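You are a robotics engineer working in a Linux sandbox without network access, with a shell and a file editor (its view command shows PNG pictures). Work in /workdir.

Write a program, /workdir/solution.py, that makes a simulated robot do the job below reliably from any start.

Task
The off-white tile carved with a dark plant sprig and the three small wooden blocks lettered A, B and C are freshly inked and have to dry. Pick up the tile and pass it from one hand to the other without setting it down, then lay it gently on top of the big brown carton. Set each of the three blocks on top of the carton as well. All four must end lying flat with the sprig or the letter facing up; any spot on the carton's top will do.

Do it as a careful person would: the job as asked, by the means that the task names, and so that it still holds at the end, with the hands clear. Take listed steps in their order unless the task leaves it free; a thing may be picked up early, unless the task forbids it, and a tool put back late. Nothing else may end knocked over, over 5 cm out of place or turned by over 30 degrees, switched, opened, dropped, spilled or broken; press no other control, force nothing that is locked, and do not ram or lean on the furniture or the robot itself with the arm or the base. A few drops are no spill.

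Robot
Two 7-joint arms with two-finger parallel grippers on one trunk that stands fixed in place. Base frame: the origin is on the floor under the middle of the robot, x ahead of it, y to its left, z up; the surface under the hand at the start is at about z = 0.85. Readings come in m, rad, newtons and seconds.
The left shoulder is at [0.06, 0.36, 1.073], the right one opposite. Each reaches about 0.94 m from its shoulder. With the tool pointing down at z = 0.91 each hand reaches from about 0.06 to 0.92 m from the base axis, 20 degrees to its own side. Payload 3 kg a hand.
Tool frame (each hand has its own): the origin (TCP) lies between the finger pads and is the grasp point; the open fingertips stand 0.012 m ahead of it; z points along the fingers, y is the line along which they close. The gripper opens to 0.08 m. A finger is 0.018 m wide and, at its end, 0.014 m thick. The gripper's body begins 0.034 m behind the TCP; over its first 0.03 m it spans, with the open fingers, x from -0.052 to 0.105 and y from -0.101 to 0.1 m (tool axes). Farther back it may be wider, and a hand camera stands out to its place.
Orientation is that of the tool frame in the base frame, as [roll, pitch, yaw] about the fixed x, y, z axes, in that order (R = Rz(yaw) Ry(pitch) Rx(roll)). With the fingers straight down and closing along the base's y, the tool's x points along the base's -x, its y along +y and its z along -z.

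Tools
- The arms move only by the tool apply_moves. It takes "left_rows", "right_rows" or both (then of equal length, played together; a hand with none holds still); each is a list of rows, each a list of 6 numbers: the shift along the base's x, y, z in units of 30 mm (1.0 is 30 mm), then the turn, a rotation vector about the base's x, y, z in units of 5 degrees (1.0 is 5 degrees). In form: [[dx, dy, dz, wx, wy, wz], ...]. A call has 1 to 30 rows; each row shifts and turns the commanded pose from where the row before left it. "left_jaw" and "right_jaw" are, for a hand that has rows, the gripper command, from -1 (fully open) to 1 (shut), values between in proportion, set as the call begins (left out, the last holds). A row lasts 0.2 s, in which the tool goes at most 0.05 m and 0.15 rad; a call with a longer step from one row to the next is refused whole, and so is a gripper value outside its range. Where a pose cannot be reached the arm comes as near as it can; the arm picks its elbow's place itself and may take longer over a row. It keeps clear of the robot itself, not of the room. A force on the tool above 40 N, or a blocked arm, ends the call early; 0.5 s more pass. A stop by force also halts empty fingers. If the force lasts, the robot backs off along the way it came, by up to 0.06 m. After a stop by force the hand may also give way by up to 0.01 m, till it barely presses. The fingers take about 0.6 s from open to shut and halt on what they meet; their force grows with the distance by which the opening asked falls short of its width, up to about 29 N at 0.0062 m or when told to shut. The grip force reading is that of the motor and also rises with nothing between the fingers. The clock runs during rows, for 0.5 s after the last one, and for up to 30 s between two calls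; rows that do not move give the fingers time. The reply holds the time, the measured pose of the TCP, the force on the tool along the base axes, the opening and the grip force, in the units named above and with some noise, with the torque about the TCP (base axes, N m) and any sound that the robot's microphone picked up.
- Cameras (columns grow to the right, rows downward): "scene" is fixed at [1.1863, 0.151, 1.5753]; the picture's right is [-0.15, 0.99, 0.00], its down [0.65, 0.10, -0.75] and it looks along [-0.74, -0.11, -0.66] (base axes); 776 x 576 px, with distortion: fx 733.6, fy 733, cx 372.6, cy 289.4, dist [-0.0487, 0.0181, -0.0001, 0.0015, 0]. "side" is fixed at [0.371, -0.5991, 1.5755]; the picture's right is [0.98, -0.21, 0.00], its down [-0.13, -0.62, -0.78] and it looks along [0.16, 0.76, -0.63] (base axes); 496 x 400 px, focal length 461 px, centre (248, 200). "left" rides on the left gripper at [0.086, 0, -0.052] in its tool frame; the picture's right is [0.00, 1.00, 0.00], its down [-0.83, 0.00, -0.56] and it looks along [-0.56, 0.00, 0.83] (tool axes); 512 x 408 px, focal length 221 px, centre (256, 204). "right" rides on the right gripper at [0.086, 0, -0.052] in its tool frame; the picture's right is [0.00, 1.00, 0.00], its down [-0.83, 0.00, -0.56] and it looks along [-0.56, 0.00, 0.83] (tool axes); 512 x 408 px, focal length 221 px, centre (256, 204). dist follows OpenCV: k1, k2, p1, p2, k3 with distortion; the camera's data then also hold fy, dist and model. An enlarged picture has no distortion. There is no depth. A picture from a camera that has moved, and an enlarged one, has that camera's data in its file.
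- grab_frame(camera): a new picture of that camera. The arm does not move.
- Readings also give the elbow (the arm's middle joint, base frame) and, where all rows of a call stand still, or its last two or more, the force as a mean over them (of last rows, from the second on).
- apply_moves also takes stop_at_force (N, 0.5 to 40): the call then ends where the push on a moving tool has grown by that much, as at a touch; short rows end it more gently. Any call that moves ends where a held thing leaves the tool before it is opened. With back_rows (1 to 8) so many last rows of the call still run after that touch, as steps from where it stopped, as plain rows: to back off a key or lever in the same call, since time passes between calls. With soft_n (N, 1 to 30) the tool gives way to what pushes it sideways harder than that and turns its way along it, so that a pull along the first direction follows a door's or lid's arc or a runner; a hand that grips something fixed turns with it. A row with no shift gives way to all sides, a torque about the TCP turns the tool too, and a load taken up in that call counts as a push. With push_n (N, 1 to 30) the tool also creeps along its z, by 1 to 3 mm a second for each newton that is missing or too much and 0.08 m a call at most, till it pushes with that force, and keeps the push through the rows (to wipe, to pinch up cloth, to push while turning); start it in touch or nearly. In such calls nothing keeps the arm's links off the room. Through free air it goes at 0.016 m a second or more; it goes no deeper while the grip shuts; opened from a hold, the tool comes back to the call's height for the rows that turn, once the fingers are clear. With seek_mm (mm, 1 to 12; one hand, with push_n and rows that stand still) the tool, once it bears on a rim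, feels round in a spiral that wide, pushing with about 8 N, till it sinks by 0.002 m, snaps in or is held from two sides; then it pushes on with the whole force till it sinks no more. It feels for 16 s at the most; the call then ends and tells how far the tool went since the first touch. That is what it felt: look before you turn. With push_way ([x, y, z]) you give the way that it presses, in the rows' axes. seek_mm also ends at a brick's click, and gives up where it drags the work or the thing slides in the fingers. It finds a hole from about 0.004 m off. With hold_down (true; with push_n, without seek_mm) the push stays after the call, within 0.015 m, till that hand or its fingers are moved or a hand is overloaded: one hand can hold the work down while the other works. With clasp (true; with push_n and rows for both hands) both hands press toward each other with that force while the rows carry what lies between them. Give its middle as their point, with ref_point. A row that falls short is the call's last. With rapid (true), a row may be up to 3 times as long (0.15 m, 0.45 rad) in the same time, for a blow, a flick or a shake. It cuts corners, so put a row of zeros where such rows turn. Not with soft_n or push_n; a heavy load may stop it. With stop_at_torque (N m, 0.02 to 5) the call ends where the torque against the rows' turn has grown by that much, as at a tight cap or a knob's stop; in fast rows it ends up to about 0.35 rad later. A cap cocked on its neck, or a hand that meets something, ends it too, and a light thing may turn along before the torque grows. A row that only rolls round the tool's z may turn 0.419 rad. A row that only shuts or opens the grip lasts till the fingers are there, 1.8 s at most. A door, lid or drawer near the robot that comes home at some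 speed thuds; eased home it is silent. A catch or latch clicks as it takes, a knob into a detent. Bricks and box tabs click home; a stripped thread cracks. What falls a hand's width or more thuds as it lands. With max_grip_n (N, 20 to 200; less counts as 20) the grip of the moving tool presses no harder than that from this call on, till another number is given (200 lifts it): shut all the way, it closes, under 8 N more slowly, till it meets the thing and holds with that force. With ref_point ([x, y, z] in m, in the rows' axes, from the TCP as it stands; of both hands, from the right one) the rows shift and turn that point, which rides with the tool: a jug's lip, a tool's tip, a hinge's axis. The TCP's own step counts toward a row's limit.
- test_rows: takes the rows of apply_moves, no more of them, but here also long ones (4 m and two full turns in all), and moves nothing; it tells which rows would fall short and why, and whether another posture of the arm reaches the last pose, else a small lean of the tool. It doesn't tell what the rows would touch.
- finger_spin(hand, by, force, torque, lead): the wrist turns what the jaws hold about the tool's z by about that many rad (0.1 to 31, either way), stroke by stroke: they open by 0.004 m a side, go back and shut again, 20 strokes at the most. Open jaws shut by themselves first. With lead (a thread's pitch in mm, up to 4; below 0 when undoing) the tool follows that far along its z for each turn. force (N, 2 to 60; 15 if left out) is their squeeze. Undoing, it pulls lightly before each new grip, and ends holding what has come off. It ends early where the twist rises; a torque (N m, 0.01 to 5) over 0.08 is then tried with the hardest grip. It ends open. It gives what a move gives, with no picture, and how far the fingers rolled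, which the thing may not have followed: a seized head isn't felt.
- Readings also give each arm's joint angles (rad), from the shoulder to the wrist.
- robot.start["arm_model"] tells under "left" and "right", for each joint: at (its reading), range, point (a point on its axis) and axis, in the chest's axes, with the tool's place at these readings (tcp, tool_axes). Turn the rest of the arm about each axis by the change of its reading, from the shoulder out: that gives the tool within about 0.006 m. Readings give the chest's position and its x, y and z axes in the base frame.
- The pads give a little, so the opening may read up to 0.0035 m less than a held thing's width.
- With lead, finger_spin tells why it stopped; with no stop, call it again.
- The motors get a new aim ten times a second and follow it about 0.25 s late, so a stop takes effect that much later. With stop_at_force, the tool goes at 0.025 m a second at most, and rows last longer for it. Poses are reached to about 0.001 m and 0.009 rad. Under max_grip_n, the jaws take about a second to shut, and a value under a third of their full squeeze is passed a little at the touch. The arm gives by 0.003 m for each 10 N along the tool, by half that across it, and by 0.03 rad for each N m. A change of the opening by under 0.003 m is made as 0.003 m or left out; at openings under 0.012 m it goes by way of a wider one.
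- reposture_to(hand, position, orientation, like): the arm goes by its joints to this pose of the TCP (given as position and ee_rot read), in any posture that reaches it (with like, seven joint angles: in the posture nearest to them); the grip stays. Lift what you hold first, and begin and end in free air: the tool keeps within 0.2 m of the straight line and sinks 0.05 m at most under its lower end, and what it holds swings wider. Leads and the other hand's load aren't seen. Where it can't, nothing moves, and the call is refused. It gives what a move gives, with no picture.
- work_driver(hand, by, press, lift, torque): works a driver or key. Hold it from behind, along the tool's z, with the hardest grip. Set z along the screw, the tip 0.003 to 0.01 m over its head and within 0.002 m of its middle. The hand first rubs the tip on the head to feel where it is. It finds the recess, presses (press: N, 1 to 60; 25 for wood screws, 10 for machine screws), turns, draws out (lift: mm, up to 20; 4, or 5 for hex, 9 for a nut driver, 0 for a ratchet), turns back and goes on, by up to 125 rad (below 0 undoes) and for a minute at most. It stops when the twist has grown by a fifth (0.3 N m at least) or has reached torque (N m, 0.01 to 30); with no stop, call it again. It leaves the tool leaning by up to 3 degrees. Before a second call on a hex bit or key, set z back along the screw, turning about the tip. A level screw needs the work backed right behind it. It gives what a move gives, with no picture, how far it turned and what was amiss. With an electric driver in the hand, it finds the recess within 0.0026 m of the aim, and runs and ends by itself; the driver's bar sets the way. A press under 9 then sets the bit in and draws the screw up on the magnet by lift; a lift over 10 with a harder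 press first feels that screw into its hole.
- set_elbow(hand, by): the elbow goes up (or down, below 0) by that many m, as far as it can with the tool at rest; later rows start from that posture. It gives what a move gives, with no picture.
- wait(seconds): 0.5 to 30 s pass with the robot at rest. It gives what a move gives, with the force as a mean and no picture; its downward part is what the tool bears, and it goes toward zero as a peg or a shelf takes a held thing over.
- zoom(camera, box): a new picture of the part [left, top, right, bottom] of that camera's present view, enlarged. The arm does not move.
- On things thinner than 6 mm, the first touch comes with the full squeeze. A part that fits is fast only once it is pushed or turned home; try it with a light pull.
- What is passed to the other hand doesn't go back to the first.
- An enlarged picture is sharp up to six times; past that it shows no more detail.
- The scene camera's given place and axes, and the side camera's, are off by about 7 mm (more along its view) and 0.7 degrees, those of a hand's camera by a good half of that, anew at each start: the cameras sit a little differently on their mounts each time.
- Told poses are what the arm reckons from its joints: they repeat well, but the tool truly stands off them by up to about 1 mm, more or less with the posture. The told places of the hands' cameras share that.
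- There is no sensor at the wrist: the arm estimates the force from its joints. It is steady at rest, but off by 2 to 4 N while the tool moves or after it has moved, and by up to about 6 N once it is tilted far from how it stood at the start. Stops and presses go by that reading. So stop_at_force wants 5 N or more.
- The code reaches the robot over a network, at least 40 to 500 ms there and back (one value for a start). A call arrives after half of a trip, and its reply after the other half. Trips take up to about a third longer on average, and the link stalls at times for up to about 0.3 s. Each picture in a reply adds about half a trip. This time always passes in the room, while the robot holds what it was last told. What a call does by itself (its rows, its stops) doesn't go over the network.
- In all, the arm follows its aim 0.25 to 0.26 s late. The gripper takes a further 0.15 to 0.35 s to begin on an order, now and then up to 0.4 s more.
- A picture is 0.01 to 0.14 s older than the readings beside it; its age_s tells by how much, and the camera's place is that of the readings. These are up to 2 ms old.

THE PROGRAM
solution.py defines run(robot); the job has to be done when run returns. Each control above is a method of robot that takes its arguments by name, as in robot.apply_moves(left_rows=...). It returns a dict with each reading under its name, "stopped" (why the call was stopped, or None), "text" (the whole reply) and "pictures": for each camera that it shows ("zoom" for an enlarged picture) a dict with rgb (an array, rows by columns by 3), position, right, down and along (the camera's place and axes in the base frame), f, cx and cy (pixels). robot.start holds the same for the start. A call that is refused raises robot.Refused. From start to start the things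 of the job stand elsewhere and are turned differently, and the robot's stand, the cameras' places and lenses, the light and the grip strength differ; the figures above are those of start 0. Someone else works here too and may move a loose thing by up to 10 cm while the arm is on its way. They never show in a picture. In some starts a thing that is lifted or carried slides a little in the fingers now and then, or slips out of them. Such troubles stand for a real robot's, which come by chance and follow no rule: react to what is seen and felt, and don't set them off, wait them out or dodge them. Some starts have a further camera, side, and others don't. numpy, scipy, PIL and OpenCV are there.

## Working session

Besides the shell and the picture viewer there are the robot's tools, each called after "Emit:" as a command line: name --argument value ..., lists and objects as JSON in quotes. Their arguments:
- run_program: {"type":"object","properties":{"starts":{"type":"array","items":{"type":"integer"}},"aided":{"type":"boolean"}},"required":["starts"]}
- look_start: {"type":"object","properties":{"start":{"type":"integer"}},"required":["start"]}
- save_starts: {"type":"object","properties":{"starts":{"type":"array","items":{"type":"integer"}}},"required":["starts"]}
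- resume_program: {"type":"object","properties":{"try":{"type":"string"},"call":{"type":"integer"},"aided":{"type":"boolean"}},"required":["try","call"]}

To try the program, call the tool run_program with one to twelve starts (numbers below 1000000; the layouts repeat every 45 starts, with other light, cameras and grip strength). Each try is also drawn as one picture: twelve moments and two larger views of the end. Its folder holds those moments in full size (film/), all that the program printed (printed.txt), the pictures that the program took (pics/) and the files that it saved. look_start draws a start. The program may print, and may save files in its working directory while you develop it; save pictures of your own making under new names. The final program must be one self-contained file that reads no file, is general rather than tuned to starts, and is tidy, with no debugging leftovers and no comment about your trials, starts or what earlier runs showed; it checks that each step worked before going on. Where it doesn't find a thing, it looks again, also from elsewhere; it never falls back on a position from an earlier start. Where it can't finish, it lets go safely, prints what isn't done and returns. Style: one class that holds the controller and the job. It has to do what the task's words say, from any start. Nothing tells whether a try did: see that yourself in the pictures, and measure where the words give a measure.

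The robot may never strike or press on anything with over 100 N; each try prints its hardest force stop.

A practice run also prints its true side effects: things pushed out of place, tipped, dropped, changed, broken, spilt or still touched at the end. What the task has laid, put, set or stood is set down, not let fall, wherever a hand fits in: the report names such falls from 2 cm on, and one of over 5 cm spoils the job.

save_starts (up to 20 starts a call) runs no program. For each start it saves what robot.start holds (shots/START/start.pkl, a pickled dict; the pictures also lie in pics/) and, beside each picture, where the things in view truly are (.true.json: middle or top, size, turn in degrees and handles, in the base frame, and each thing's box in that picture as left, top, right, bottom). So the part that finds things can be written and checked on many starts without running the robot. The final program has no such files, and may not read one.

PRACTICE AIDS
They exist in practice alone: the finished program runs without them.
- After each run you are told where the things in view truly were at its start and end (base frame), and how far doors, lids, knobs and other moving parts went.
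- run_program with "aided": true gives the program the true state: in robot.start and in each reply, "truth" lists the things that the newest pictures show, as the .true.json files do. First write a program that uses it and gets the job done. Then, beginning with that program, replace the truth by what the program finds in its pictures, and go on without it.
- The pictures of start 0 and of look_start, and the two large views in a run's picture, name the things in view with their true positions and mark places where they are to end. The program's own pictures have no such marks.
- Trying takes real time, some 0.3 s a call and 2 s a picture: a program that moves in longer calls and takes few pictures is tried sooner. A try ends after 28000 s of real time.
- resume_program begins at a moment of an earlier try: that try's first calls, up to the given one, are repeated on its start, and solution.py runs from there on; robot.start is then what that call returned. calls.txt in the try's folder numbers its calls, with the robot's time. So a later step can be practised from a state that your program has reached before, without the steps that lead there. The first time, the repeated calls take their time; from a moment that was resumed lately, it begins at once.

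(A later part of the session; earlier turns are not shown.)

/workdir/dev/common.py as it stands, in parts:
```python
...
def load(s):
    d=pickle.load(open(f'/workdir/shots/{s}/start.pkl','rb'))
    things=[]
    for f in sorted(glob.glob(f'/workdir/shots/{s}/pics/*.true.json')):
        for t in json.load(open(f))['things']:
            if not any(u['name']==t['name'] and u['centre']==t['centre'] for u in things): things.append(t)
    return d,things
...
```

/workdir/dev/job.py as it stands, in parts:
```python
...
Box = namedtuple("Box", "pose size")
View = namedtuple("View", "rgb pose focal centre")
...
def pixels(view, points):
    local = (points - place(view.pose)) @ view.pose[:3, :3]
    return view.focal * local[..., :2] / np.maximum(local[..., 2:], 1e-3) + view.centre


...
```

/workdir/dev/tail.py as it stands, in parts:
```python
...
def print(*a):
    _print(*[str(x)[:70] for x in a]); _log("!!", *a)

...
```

```bash
cd /workdir/runs; for s in 100 66 70 62; do echo == $s; grep -E "notice tile|left \{|slide_tile" 017_start$s/debug.txt | grep -v "slide_tile" | head -12 | sed 's/; A.*//; s/open=None -> //; s/(left hand): the force on the tool//' | cut -c1-140 | grep -v "open=0" ; done; grep -B3 "didn't arrive" 017_start{95,70}/debug.txt | cut -c1-170
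```

```text
== 100
    notice tile (0.3746,0.0667,0.8560,86.2) d=1 L=0.93
    left {'stop_at_force': 6} w=0.0641 at [0.3748 0.0669 0.8742] F=[ 1.3 -0.2 -0.8] stop=stopped in row 7  changed by as much
    left {} w=0.0641 at [0.3739 0.0653 0.8742] F=[ 2.  -1.9 -1.3] stop=stopped in row 4  passed its limit a
== 66
    notice tile (0.7335,0.1700,0.8560,-38.1) d=3 L=0.87
    left {'stop_at_force': 6} w=0.0640 at [0.7335 0.1705 0.8752] F=[-0.4 -0.9  1.1] stop=stopped in row 7  changed by as much
    notice tile (0.6337,0.1852,0.8560,-67.2) d=56 L=0.94
    notice tile (0.6340,0.1853,0.8560,-67.3) d=0 L=0.92
    left {'stop_at_force': 6} w=0.0640 at [0.6345 0.185  0.8747] F=[-0.6  1.   0.8] stop=stopped in row 8  changed by as much
    notice tile (0.5953,0.1710,0.8560,-92.8) d=39 L=0.94
    notice tile (0.5952,0.1711,0.8560,-92.9) d=0 L=0.94
    left {'stop_at_force': 6} w=0.0640 at [0.5959 0.1707 0.8749] F=[0.  0.1 0. ] stop=stopped in row 8  changed by as much
    left {} w=0.0640 at [0.5955 0.1765 0.8749] F=[ 0.2 -0.5 -0.3] stop=stopped in row 5  passed its limit a
== 70
    notice tile (0.4143,0.2292,0.8560,8.8) d=3 L=0.86
    left {'stop_at_force': 6} w=0.0640 at [0.4146 0.229  0.8743] F=[-0.2  0.5  0.8] stop=stopped in row 8  changed by as much
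    left {} w=0.0640 at [0.4001 0.1751 0.8743] F=[-0.3 -0.2 -1.6] stop=stopped in row 12  passed its limit 
    left {} w=0.0717 at [0.5713 0.0267 0.8836] F=[-0.7  0.8  2.4] stop=stopped in row 2  passed its limit a
== 62
    notice tile (0.5797,0.1766,0.8560,-46.8) d=4 L=0.87
    left {'stop_at_force': 6} w=0.0640 at [0.58   0.177  0.8744] F=[-0.3  1.3  0.7] stop=stopped in row 8  changed by as much
    notice tile (0.5763,0.1700,0.8560,-52.9) d=71 L=0.91
    notice tile (0.5758,0.1704,0.8560,-53.0) d=1 L=0.89
    left {'stop_at_force': 6} w=0.0640 at [0.5756 0.1694 0.8746] F=[1.7 0.8 2. ] stop=stopped in row 8  changed by as much
    notice tile (0.5726,0.1661,0.8560,-58.9) d=64 L=0.93
    notice tile (0.5721,0.1667,0.8560,-59.0) d=1 L=0.91
    left {'stop_at_force': 6} w=0.0640 at [0.5723 0.1681 0.8742] F=[0.4 0.5 2.8] stop=stopped in row 7  changed by as much
    notice tile (0.5625,0.1608,0.8560,-70.6) d=52 L=0.92
    notice tile (0.5627,0.1615,0.8560,-70.8) d=1 L=0.93
    left {'stop_at_force': 6} w=0.0640 at [0.5632 0.1621 0.8745] F=[0.9 0.5 1.7] stop=stopped in row 8  changed by as much
    notice tile (0.5602,0.1592,0.8560,-74.6) d=48 L=0.92
017_start95/debug.txt-    left {} open=0.08 -> w=0.0798 at [0.6206 0.3317 1.0296] F=[ 0.3  1.1 -0.9] stop=
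017_start95/debug.txt-    notice B (0.4259,0.2593,0.8615,-98.3) d=9 L=0.97
017_start95/debug.txt-    left {} open=None -> w=0.0557 at [0.4262 0.2593 0.8735] F=[0.6 0.2 3.8] stop=stopped in row 5 (left hand): the force on the tool passed its limi
017_start95/debug.txt:!! the left hand didn't arrive: stopped in row 5 (left hand): the force on the tool passed its limit at 40 N (the readings are from after the stop);
--
017_start70/debug.txt-    left {} open=0.08 -> w=0.0798 at [0.4894 0.0276 1.0404] F=[ 1.9 -1.3 -4.2] stop=
017_start70/debug.txt-    notice C (0.5676,0.0289,0.8615,33.9) d=6 L=0.96
017_start70/debug.txt-    left {} open=None -> w=0.0717 at [0.5713 0.0267 0.8836] F=[-0.7  0.8  2.4] stop=stopped in row 2 (left hand): the force on the tool passed its l
017_start70/debug.txt:!! the left hand didn't arrive: stopped in row 2 (left hand): the force on the tool passed its limit at 50 N (the readings are from after the stop);
```

```bash
cd /workdir/dev; cat > d1.py <<'EOF'
import pickle,numpy as np,cv2
from job import *
def data(s):
    d=pickle.load(open(f'/workdir/runs/017_start{s}/data.pkl','rb'))
    for x in d['shots']: x['view']=View(x['rgb'].astype(np.float32),x['pose'],x['focal'],x['centre'])
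    d['things']={k:Box(*v) for k,v in d['things'].items()}
    return d
if __name__=='__main__':
    rows=[]
    for s in (95,100,101,66):
        d=data(s)
        for i,t in enumerate(d['items']):
            V=[x['view'] for x in d['shots'] if x['tag']==f'close{i}']
            if t['tilt'] and V:
                row=[]
                for v in V:
                    c=pixels(v,np.array(t['centre'])); r=110 if 'lino' in t['name'] else 55
                    row.append(cv2.resize(cv2.getRectSubPix(np.nan_to_num(v.rgb).astype(np.uint8),(2*r,2*r),tuple(map(float,c))),(260,260),interpolation=cv2.INTER_CUBIC))
                while len(row)<3: row.append(row[0]*0)
                rows.append(np.hstack(row)); print(s,i,t['name'],t['centre'],t['yaw'],t['tilt'])
    if len(rows)%2: rows.append(rows[0]*0)
    cv2.imwrite('o.png',np.vstack([np.hstack(rows[i:i+2]) for i in range(0,len(rows),2)])[...,::-1])
EOF
python d1.py
```

```text
95 0 lino block [0.384, 0.186, 0.856] -138.0 180
95 1 type block [0.422, 0.334, 0.867] 105.0 90
100 2 type block [0.599, 0.011, 0.862] 57.0 180
101 0 lino block [0.414, 0.159, 0.856] -97.0 180
101 2 type block [0.609, -0.06, 0.862] -169.0 180
66 1 type block [0.742, 0.001, 0.862] -132.0 180
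```

View /workdir/dev/o.png

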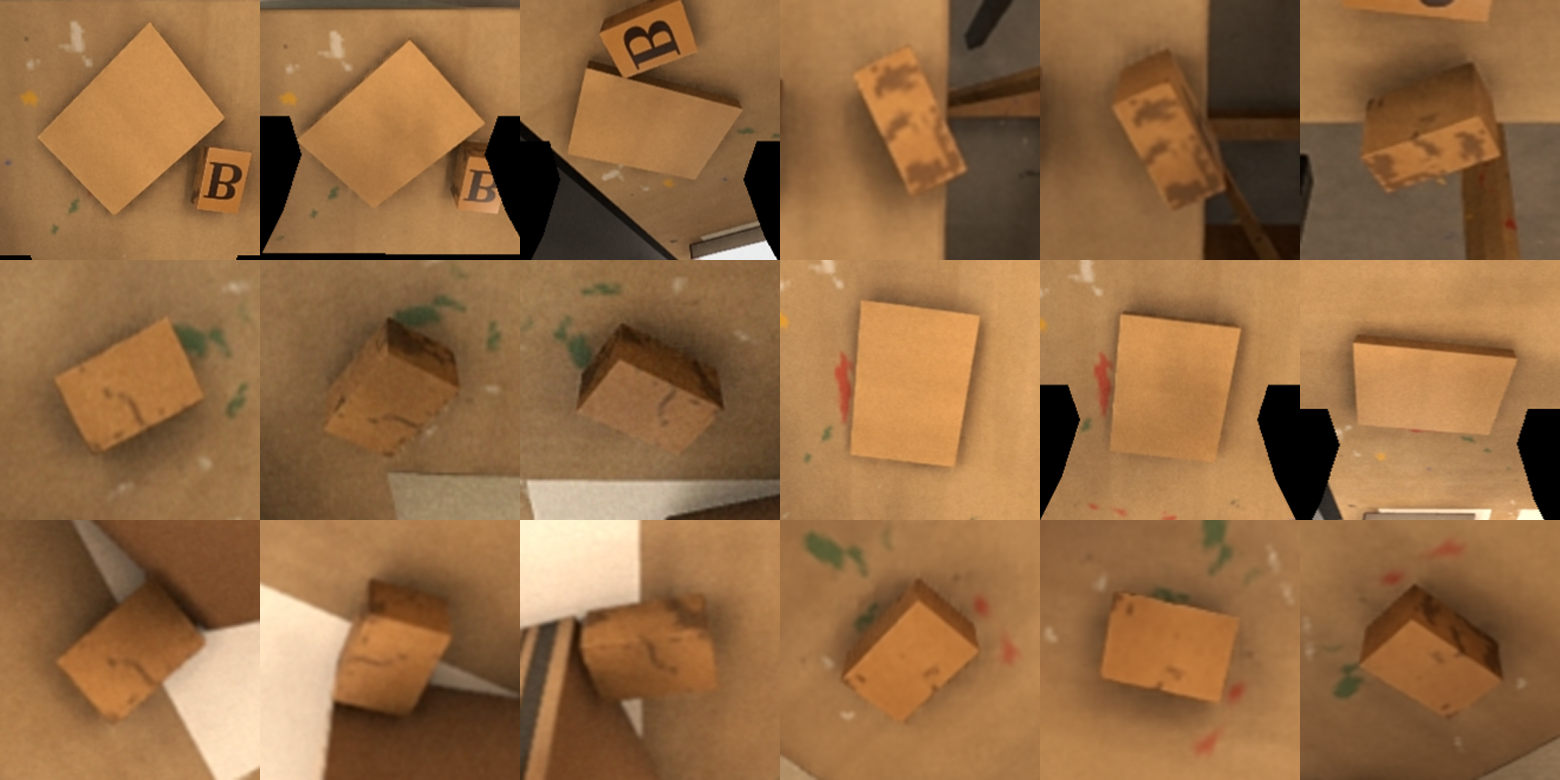

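```bash
cd /workdir && wc -l dev/job.py && sed -n 1,380p dev/job.py
```

```text
1120 dev/job.py
"""Pass the inked tile from hand to hand, then set it and three type blocks on the carton.

The tile is wider than the jaws open, so the left hand slides it partly over the table's edge,
where the right hand can pinch its blank end. The left hand takes it by the other end, lays it on
the carton's rim and pushes it in. The blocks are gripped by their sides.

Poses are 4 x 4 matrices in the base frame, mostly in batches. Angles are in degrees.
"""
from collections import namedtuple

import cv2
import numpy as np
from numpy.linalg import inv, norm
from scipy.optimize import minimize
from scipy.spatial.distance import cdist
from scipy.spatial.transform import Rotation

Box = namedtuple("Box", "pose size")
View = namedtuple("View", "rgb pose focal centre")
Plan = namedtuple("Plan", "cost choice route steps joints")

OTHER = {"left": "right", "right": "left"}
BLOCKS = ("A", "B", "C")
ITEMS = ("tile", *BLOCKS)
SIZES = {"table": np.array([0.66, 0.6, 0.85]), "carton": np.array([0.24, 0.28, 0.2]),
         "book": np.array([0.15, 0.21, 0.018]), "tile": np.array([0.09, 0.12, 0.012]),
         **dict.fromkeys(BLOCKS, np.array([0.034, 0.05, 0.023]))}
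TABLE_TOP = SIZES["table"][2]
CARTON_TOP = TABLE_TOP + SIZES["carton"][2]

# The prints as pen strokes, in mm from the middle of the face: width, then x, y of each point.
PRINTS = {
    "tile": [(0.8, -32.5, -43.4, 32.5, -43.4, 32.5, 43.4, -32.5, 43.4, -32.5, -43.4),
             (2, 1, -39, 1, -25), (14, 1.3, -20, 0, -8), (4, -1, -5, -1.3, 32),
             (4, -3, -8, -15.5, 19), (4, 3, -8, 19, 19)],
    "A": [(6, -0.6, 11, -8, -10.5), (2.6, 2.4, 12.5, 11.9, -12.3), (2.2, -3, -3.6, 8, -3.6),
          (1.8, -13.3, -12.5, -3, -12.5), (1.8, 7.3, -12.5, 13.8, -12.5)],
    "B": [(6.8, 7.2, 11.3, 7.2, -10.8), (2, 13.3, 13.7, -4, 13.7), (2, 13.3, -13.1, -5, -13.1),
          (2, 4, 1.1, -5, 1.1), (6.6, -6.3, 10.5, -7.6, 8, -6.3, 5.3),
          (6.8, -8, -2.6, -9.9, -6, -8, -9.8)],
    "C": [(6.6, 7.6, 8, 9.9, 2.5, 9.9, -2.5, 7.6, -7.6),
          (2.2, -10.1, 7, -10.1, 11.7, -2, 13.1, 4, 12.3, 8, 9),
          (2.2, -10.3, -6, -9.8, -11.3, -2, -12.6, 4, -11.8, 8, -8.5)],
}
LIKENESS = {"tile": 0.78, **dict.fromkeys(BLOCKS, 0.86)}

# Tool orientations: fingers down, and fingers ahead with one jaw above the other.
DOWN = np.diag([-1.0, 1, -1, 1])
LEVEL = np.array([[0.0, 0, 1, 0], [-1, 0, 0, 0], [0, -1, 0, 0], [0, 0, 0, 1]])
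LENS = (0.086, 0, -0.052)
# Where the lens goes for an overview (x, y, z, yaw, tilt); the last place is the hand's rest.
LOOKOUTS = {"right": [(0.50, -0.24, 1.42, 0, 10), (0.36, -0.34, 1.42, 15, 0)],
            "left": [(0.55, 0.17, 1.27, 0, 25), (0.40, 0.21, 1.30, 0, 20), (0.28, 0.38, 1.40, 0, 10)]}

# The hand and one shut finger as balls in the tool frame: x, y, z, radius.
PALM = np.array([(0, y, z, 0.03) for y in (-0.074, -0.037, 0, 0.037, 0.074) for z in (-0.062, -0.08)]
                + [(-0.03, 0, -0.058, 0.026), (0.082, 0, -0.057, 0.028), (0.045, 0, -0.075, 0.02),
                   (0, 0, -0.12, 0.048), (-0.045, 0, -0.125, 0.04), (0, 0, -0.17, 0.048),
                   (0, 0, -0.235, 0.052)])
FINGER = np.array([(-0.003, 0.007, 0.004, 0.008), (0.003, 0.007, 0.004, 0.008),
                   (0, 0.011, -0.011, 0.011), (0, 0.014, -0.028, 0.013)])
PINCH_OPENING = 0.044
HOVER = 0.08
PATIENCE = 4


# ---------------------------------------------------------------- geometry

def frame(x=0, y=0, z=0, yaw=0, pitch=0):
    """Poses from shifts and angles; the arguments broadcast."""
    x, y, z, yaw, pitch = np.broadcast_arrays(x, y, z, yaw, pitch)
    turns = Rotation.from_euler("ZY", np.c_[yaw.ravel(), pitch.ravel()], degrees=True)
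    poses = np.tile(np.eye(4), x.shape + (1, 1))
    poses[..., :3, :3] = turns.as_matrix().reshape(x.shape + (3, 3))
    poses[..., :3, 3] = np.stack([x, y, z], -1)
    return poses


def choices(*values):
    """Every combination of the values, as one flat array for each argument."""
    return [grid.ravel() for grid in np.meshgrid(*values, indexing="ij")]


def sequence(*poses):
    """Batches of poses joined into a batch of paths."""
    return np.stack(np.broadcast_arrays(*poses), -3)


def place(poses):
    return poses[..., :3, 3]


def heading(poses):
    return np.degrees(np.arctan2(poses[..., 1, 0], poses[..., 0, 0]))


def apply(poses, points):
    return np.asarray(points) @ poses[..., :3, :3].swapaxes(-1, -2) + place(poses)[..., None, :]


def turn_between(start, goal):
    turns = goal[..., :3, :3] @ start[..., :3, :3].swapaxes(-1, -2)
    return Rotation.from_matrix(turns.reshape(-1, 3, 3)).as_rotvec().reshape(turns.shape[:-1])


def span(start, goal, lever=0.3):
    """The length of a move, in which a turn counts as the arc of a lever."""
    return np.maximum(norm(place(goal) - place(start), axis=-1),
                      lever * norm(turn_between(start, goal), axis=-1))


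def between(start, goal, count):
    """Evenly spaced poses on the way from one batch of poses to another, ending at the goal."""
    turn = turn_between(start, goal)
    for share in np.arange(1, count + 1) / count:
        poses = start + share * (goal - start)
        poses[:, :3, :3] = Rotation.from_rotvec(share * turn).as_matrix() @ start[:, :3, :3]
        yield poses


def top(box):
    return box.pose @ frame(z=box.size[2] / 2)


def gap(points, box, axes=3):
    """Distance of points from a box, negative inside it; with two axes, as seen from above."""
    beyond = (np.abs((points - place(box.pose)) @ box.pose[:3, :3]) - box.size / 2)[..., :axes]
    return norm(np.maximum(beyond, 0), axis=-1) + np.minimum(beyond.max(-1), 0)


def rim(size, spacing, inset=0.0):
    """Frames along the edges of a box's top, in the box's frame, with x pointing inward."""
    sides = []
    for side in range(4):
        depth, half = size[side % 2] / 2, size[1 - side % 2] / 2 - inset
        along = np.linspace(-half, half, round(2 * half / spacing) + 1)
        sides.append(frame(yaw=90 * side) @ frame(-depth, along, size[2] / 2))
    return np.concatenate(sides)


def footprint_gaps(poses, size, boxes):
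    """How far a thing at each of the poses is from each of the boxes, as seen from above."""
    points = apply(poses, np.vstack([place(rim(size, 0.025)), np.zeros(3)]))
    return np.stack([gap(points, box, 2).min(-1) for box in boxes], -1)


def spots_on(box, spacing, inset):
    """A grid of x and y on a box's top, in the box's frame."""
    return choices(*(np.linspace(-half, half, round(2 * half / spacing) + 1)
                     for half in box.size[:2] / 2 - inset))


def pinches(tiles, skews):
    """Level tool poses at both ends of each tile, aimed at its middle."""
    end, skew = choices((90, -90), skews)
    reach = SIZES["tile"][1] / 2 / np.cos(np.radians(skew)) - 0.009
    return tiles[..., None, :, :] @ frame(yaw=end + skew) @ frame(-reach) @ LEVEL


def cheapest(plans):
    return min(plans, key=lambda plan: plan.cost)


def with_lens_at(x, y, z, yaw, tilt):
    return frame(x, y, z, yaw, tilt) @ DOWN @ inv(frame(*LENS))


# ---------------------------------------------------------------- arm model

def chain(model, joints):
    """Tool poses, and a point on each joint's axis with that axis, for a batch of joint angles."""
    turns = ((joints - model["at"])[..., None] * model["axis"]).reshape(-1, 3)
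    turns = Rotation.from_rotvec(turns).as_matrix().reshape(-1, 7, 3, 3)
    turn, shift, points, axes = np.tile(np.eye(3), (len(joints), 1, 1)), 0, [], []
    for i, (point, axis) in enumerate(zip(model["point"], model["axis"])):
        points.append(turn @ point + shift)
        axes.append(turn @ axis)
        turn = turn @ turns[:, i]
        shift = points[-1] - turn @ point
    tool = np.tile(np.eye(4), (len(joints), 1, 1))
    tool[:, :3, :3], tool[:, :3, 3] = turn @ model["tool_axes"].T, turn @ model["tcp"] + shift
    return tool, np.stack(points, 1), np.stack(axes, 1)


def solve(model, joints, goals):
    """The least change of the joints that brings the tool to goals close by."""
    for _ in range(4):
        tool, points, axes = chain(model, joints)
        twist = np.cross(tool[:, :3, :3], goals[:, :3, :3], axis=1).sum(2) / 2
        error = np.c_[place(goals) - place(tool), 0.3 * twist]
        effect = np.concatenate([np.cross(axes, place(tool)[:, None] - points), 0.3 * axes], 2)
        pull = np.linalg.solve(effect.swapaxes(1, 2) @ effect + 1e-4 * np.eye(6), error[..., None])
        joints = np.clip(joints + (effect @ pull)[..., 0], *model["range"].T)
    return joints, norm(error, axis=1)


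def outstretch(model, tools):
    """The way from the shoulder to the wrist."""
    return apply(tools, [[0, 0, -0.21]])[..., 0, :] - model["point"][1]


def aloft(model, tools):
    """The tool poses raised above the carton's top, and drawn in as far as that height demands."""
    height = CARTON_TOP + 0.08 + 0.05 * np.abs(tools[:, 2, 1])
    tools = frame(z=np.maximum(height - place(tools)[:, 2], 0)) @ tools
    arm = outstretch(model, tools)
    allowed = np.sqrt(np.maximum(0.74 ** 2 - arm[:, 2] ** 2, 0.1))
    return frame(*arm[:, :2].T * np.minimum(allowed / norm(arm[:, :2], axis=1) - 1, 0)) @ tools


def arm_balls(model, joints, opening):
    """Centres and radii of balls that cover the arm, the hand and the fingers."""
    tool, points, axes = chain(model, joints)
    shoulder, elbow, wrist = points[:, 1], points[:, 3], points[:, 4]
    fore = axes[:, 4] * np.sign(((wrist - elbow) * axes[:, 4]).sum(1))[:, None]
    arm = [(shoulder + 0.75 * (points[:, 2] - shoulder), 0.065), (elbow + 0.055 * axes[:, 3], 0.065),
           (elbow - 0.055 * axes[:, 3], 0.065), (wrist - 0.31 * fore, 0.062),
           (wrist - 0.23 * fore, 0.06), (wrist - 0.15 * fore + 0.05 * axes[:, 5], 0.05),
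           (wrist - 0.075 * fore + 0.08 * axes[:, 5], 0.045), (wrist + 0.07 * axes[:, 5], 0.06),
           (wrist, 0.058)]
    finger = FINGER[:, :3] + np.reshape(opening, (-1, 1, 1)) * [0, 0.5, 0]
    centres = [np.stack([centre for centre, _ in arm], 1), apply(tool, PALM[:, :3]),
               apply(tool, finger), apply(tool, finger * [1, -1, 1])]
    return np.concatenate(centres, 1), np.r_[[r for _, r in arm], PALM[:, 3], FINGER[:, 3], FINGER[:, 3]]


# ---------------------------------------------------------------- vision

def pixels(view, points):
    local = (points - place(view.pose)) @ view.pose[:3, :3]
    return view.focal * local[..., :2] / np.maximum(local[..., 2:], 1e-3) + view.centre


def sample(view, points):
    """The colours of a grid of points; NaN where the view doesn't show them."""
    at = pixels(view, points).astype(np.float32)
    return cv2.remap(view.rgb, at[..., 0], at[..., 1], cv2.INTER_LINEAR, borderValue=(np.nan,) * 3)


def lattice(middle, reach, step):
    """A level square grid of points, with x along its columns and y along its rows."""
    ticks = np.arange(-round(reach / step), round(reach / step) + 1) * step
    x, y = np.meshgrid(ticks, ticks)
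    return middle + np.stack([x, y, 0 * x], -1)


def colour(rgb):
    return np.log(rgb + 12)


def warmth(rgb):
    return colour(rgb[..., :1]) - colour(rgb[..., 2:])


def redness(rgb):
    return colour(rgb[..., :1]) - colour(rgb[..., 1:2])


def polish(misfit, box, stride):
    """The box, shifted and turned a little to where it fits best, and its misfit there."""
    def moved(by):
        return Box(box.pose @ frame(by[0], by[1], yaw=np.degrees(2 * by[2] / box.size[0])), box.size)

    options = dict(initial_simplex=np.eye(4, 3, -1) * stride, xatol=1e-4, fatol=1e-3)
    best = minimize(lambda by: misfit(moved(by)), np.zeros(3), method="Nelder-Mead", options=options)
    return moved(best.x), best.fun


def find_mount(view, tool, opening):
    """How far a hand's camera sits off its told place, from the seams of the finger pads."""
    run = np.linspace(0.002, 0.013, 8)[:, None]
    seam = np.vstack([run * [0, 0, 1], run * [-1, 0, 0]]) + [0.008, 0.01 + opening / 2, -0.0047]
    to_white = np.repeat([[0, 0.0007, 0], [0, 0, -0.001]], len(run), 0)
    points = np.vstack([(seam + way * to_white) * [1, side, 1] for way in (1, -1) for side in (1, -1)])
    offset = np.zeros(3)
    for step in (0.001, 0.0002):
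        trials = offset + np.stack(choices(*[np.arange(-14, 15) * step] * 3), 1)
        white, pad = np.split(colour(sample(view, apply(tool, points - trials[:, None])))[..., 2], 2, 1)
        offset = trials[np.nanargmax(np.tanh(white - pad).mean(1))]
    return offset


def drawing(name, step, blur):
    """The face of an item as a square picture, 1 where it is blank and 0 where it is inked."""
    side, fine = 2 * round(SIZES[name][1] / 2 / step) + 1, 9
    scale = fine * 0.001 / step
    canvas = np.ones((side * fine, side * fine), np.float32)
    for width, *stroke in PRINTS[name]:
        points = np.rint(np.reshape(stroke, (-1, 2)) * scale + side * fine // 2).astype(np.int32)
        cv2.polylines(canvas, [points], False, 0, max(1, round(width * scale) - 1))
    canvas = cv2.resize(canvas, (side, side), interpolation=cv2.INTER_AREA)
    return cv2.GaussianBlur(canvas, (0, 0), blur / step)


def softened(view, point, blur):
    """The view blurred by at least so many metres around a point, and the blur that it then has."""
    pixel = norm(point - place(view.pose)) / view.focal
    if blur < 0.9 * pixel:
        return view, 0.8 * pixel
    return view._replace(rgb=cv2.GaussianBlur(view.rgb, (0, 0), np.sqrt((blur / pixel) ** 2 - 0.64))), blur


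def fit_print(view, name, guess):
    """The item close to a guess, and how like its print the view is there."""
    step = guess.size[0] / 36
    view, blur = softened(view, place(guess.pose), 0.85 * step)
    face = drawing(name, step, blur)
    grid = lattice(0, len(face) // 2 * step, step)
    offsets = np.abs(grid[..., :2])
    under_finger = (offsets[..., 0] < 0.024) & (offsets[..., 1] > 0.034)
    inside = np.all(offsets < guess.size[:2] / 2 - max(0.002, 2 * blur), -1) & ~under_finger
    points = grid[inside] + [0, 0, guess.size[2] / 2]
    wanted = face[inside]

    def misfit(box):
        shade = sample(view, apply(box.pose, points)[None])[0, :, :2].sum(1)
        seen = np.isfinite(shade)
        if seen.mean() < 0.8:
            return 0.0
        spread = np.cov(shade[seen], wanted[seen])
        return -spread[0, 1] / np.sqrt((spread[0, 0] + 20) * spread[1, 1])

    box, unlikeness = polish(misfit, guess, 2 * step)
    return box, -unlikeness


def find_print(view, name, middle, reach):
    """The item whose print faces up around middle and at its height, and the likeness."""
    size = SIZES[name]
    step = 0.004 if name == "tile" else 0.002
    grid = lattice(middle, reach + size[1] / 2, step)
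    shade = sample(softened(view, middle, step / 2)[0], grid)[..., :2].sum(-1)
    if np.isnan(shade).all():
        return None, 0.0
    shade = np.nan_to_num(shade - np.nanmedian(shade))
    face = drawing(name, step, 0.7 * step)
    half = len(face) // 2
    disc = (norm(lattice(0, half, 1), axis=2) <= size[0] / 2 / step - 0.3).astype(np.float32)
    variance = cv2.filter2D(shade ** 2, -1, disc) - cv2.filter2D(shade, -1, disc) ** 2 / disc.sum()
    yaws, matches = np.arange(0.0, 360, 12), []
    for yaw in yaws:
        kernel = cv2.warpAffine(face, cv2.getRotationMatrix2D((half, half), -yaw, 1), face.shape)
        kernel = (kernel - kernel[disc > 0].mean()) * disc
        matches.append(cv2.filter2D(shade, -1, kernel / norm(kernel)))
    score = np.max(matches, 0) / np.sqrt(np.maximum(variance, 0) + 60 * disc.sum())
    found = []
    for _ in range(3):
        row, column = np.unravel_index(score.argmax(), score.shape)
        yaw = yaws[np.argmax([match[row, column] for match in matches])]
        guess = Box(frame(*grid[row, column], yaw) @ frame(z=-size[2] / 2), size)
        found.append(fit_print(view, name, guess))
        cv2.circle(score, (int(column), int(row)), len(face) // 3, -1, -1)
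    return max(found, key=lambda pair: pair[1])


def unprinted(view):
    """The view without its thin dark marks, which would pass for edges."""
    rgb = cv2.morphologyEx(np.nan_to_num(view.rgb), cv2.MORPH_CLOSE, np.ones((9, 9)))
    return view._replace(rgb=rgb + 0 * view.rgb)


def find_box(views, size, middle, reach, step, feature, bears=()):
    """The box whose top, around middle and at its height, fits the views' edges, and how well.

    The points that it bears have to lie over it.
    """
    views = [unprinted(view) for view in views]
    radius = np.hypot(*size[:2]) / 2
    grid = lattice(middle, reach + radius, step)
    fine = lattice(middle, len(grid) * 3 // 2 * step / 3, step / 3)
    slopes = []
    for view in views:
        image = feature(cv2.resize(sample(view, fine), grid.shape[:2], interpolation=cv2.INTER_AREA))
        image = cv2.GaussianBlur(image, (0, 0), 0.7).reshape(*grid.shape[:2], -1)
        slopes.append(np.nan_to_num(np.gradient(image, axis=(1, 0))))
    along_x, along_y = np.swapaxes(slopes, 0, 1)
    xx, xy, yy = (np.mean(pair, -1) for pair in (along_x ** 2, along_x * along_y, along_y ** 2))
    # Each cell's edge as a complex number: its size saturates at 1, its angle is twice the normal's.
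    edges = ((xx - yy + 2j * xy) / (xx + yy + 0.03 ** 2)).mean(0)
    cells = lattice(0, radius + step, step)
```

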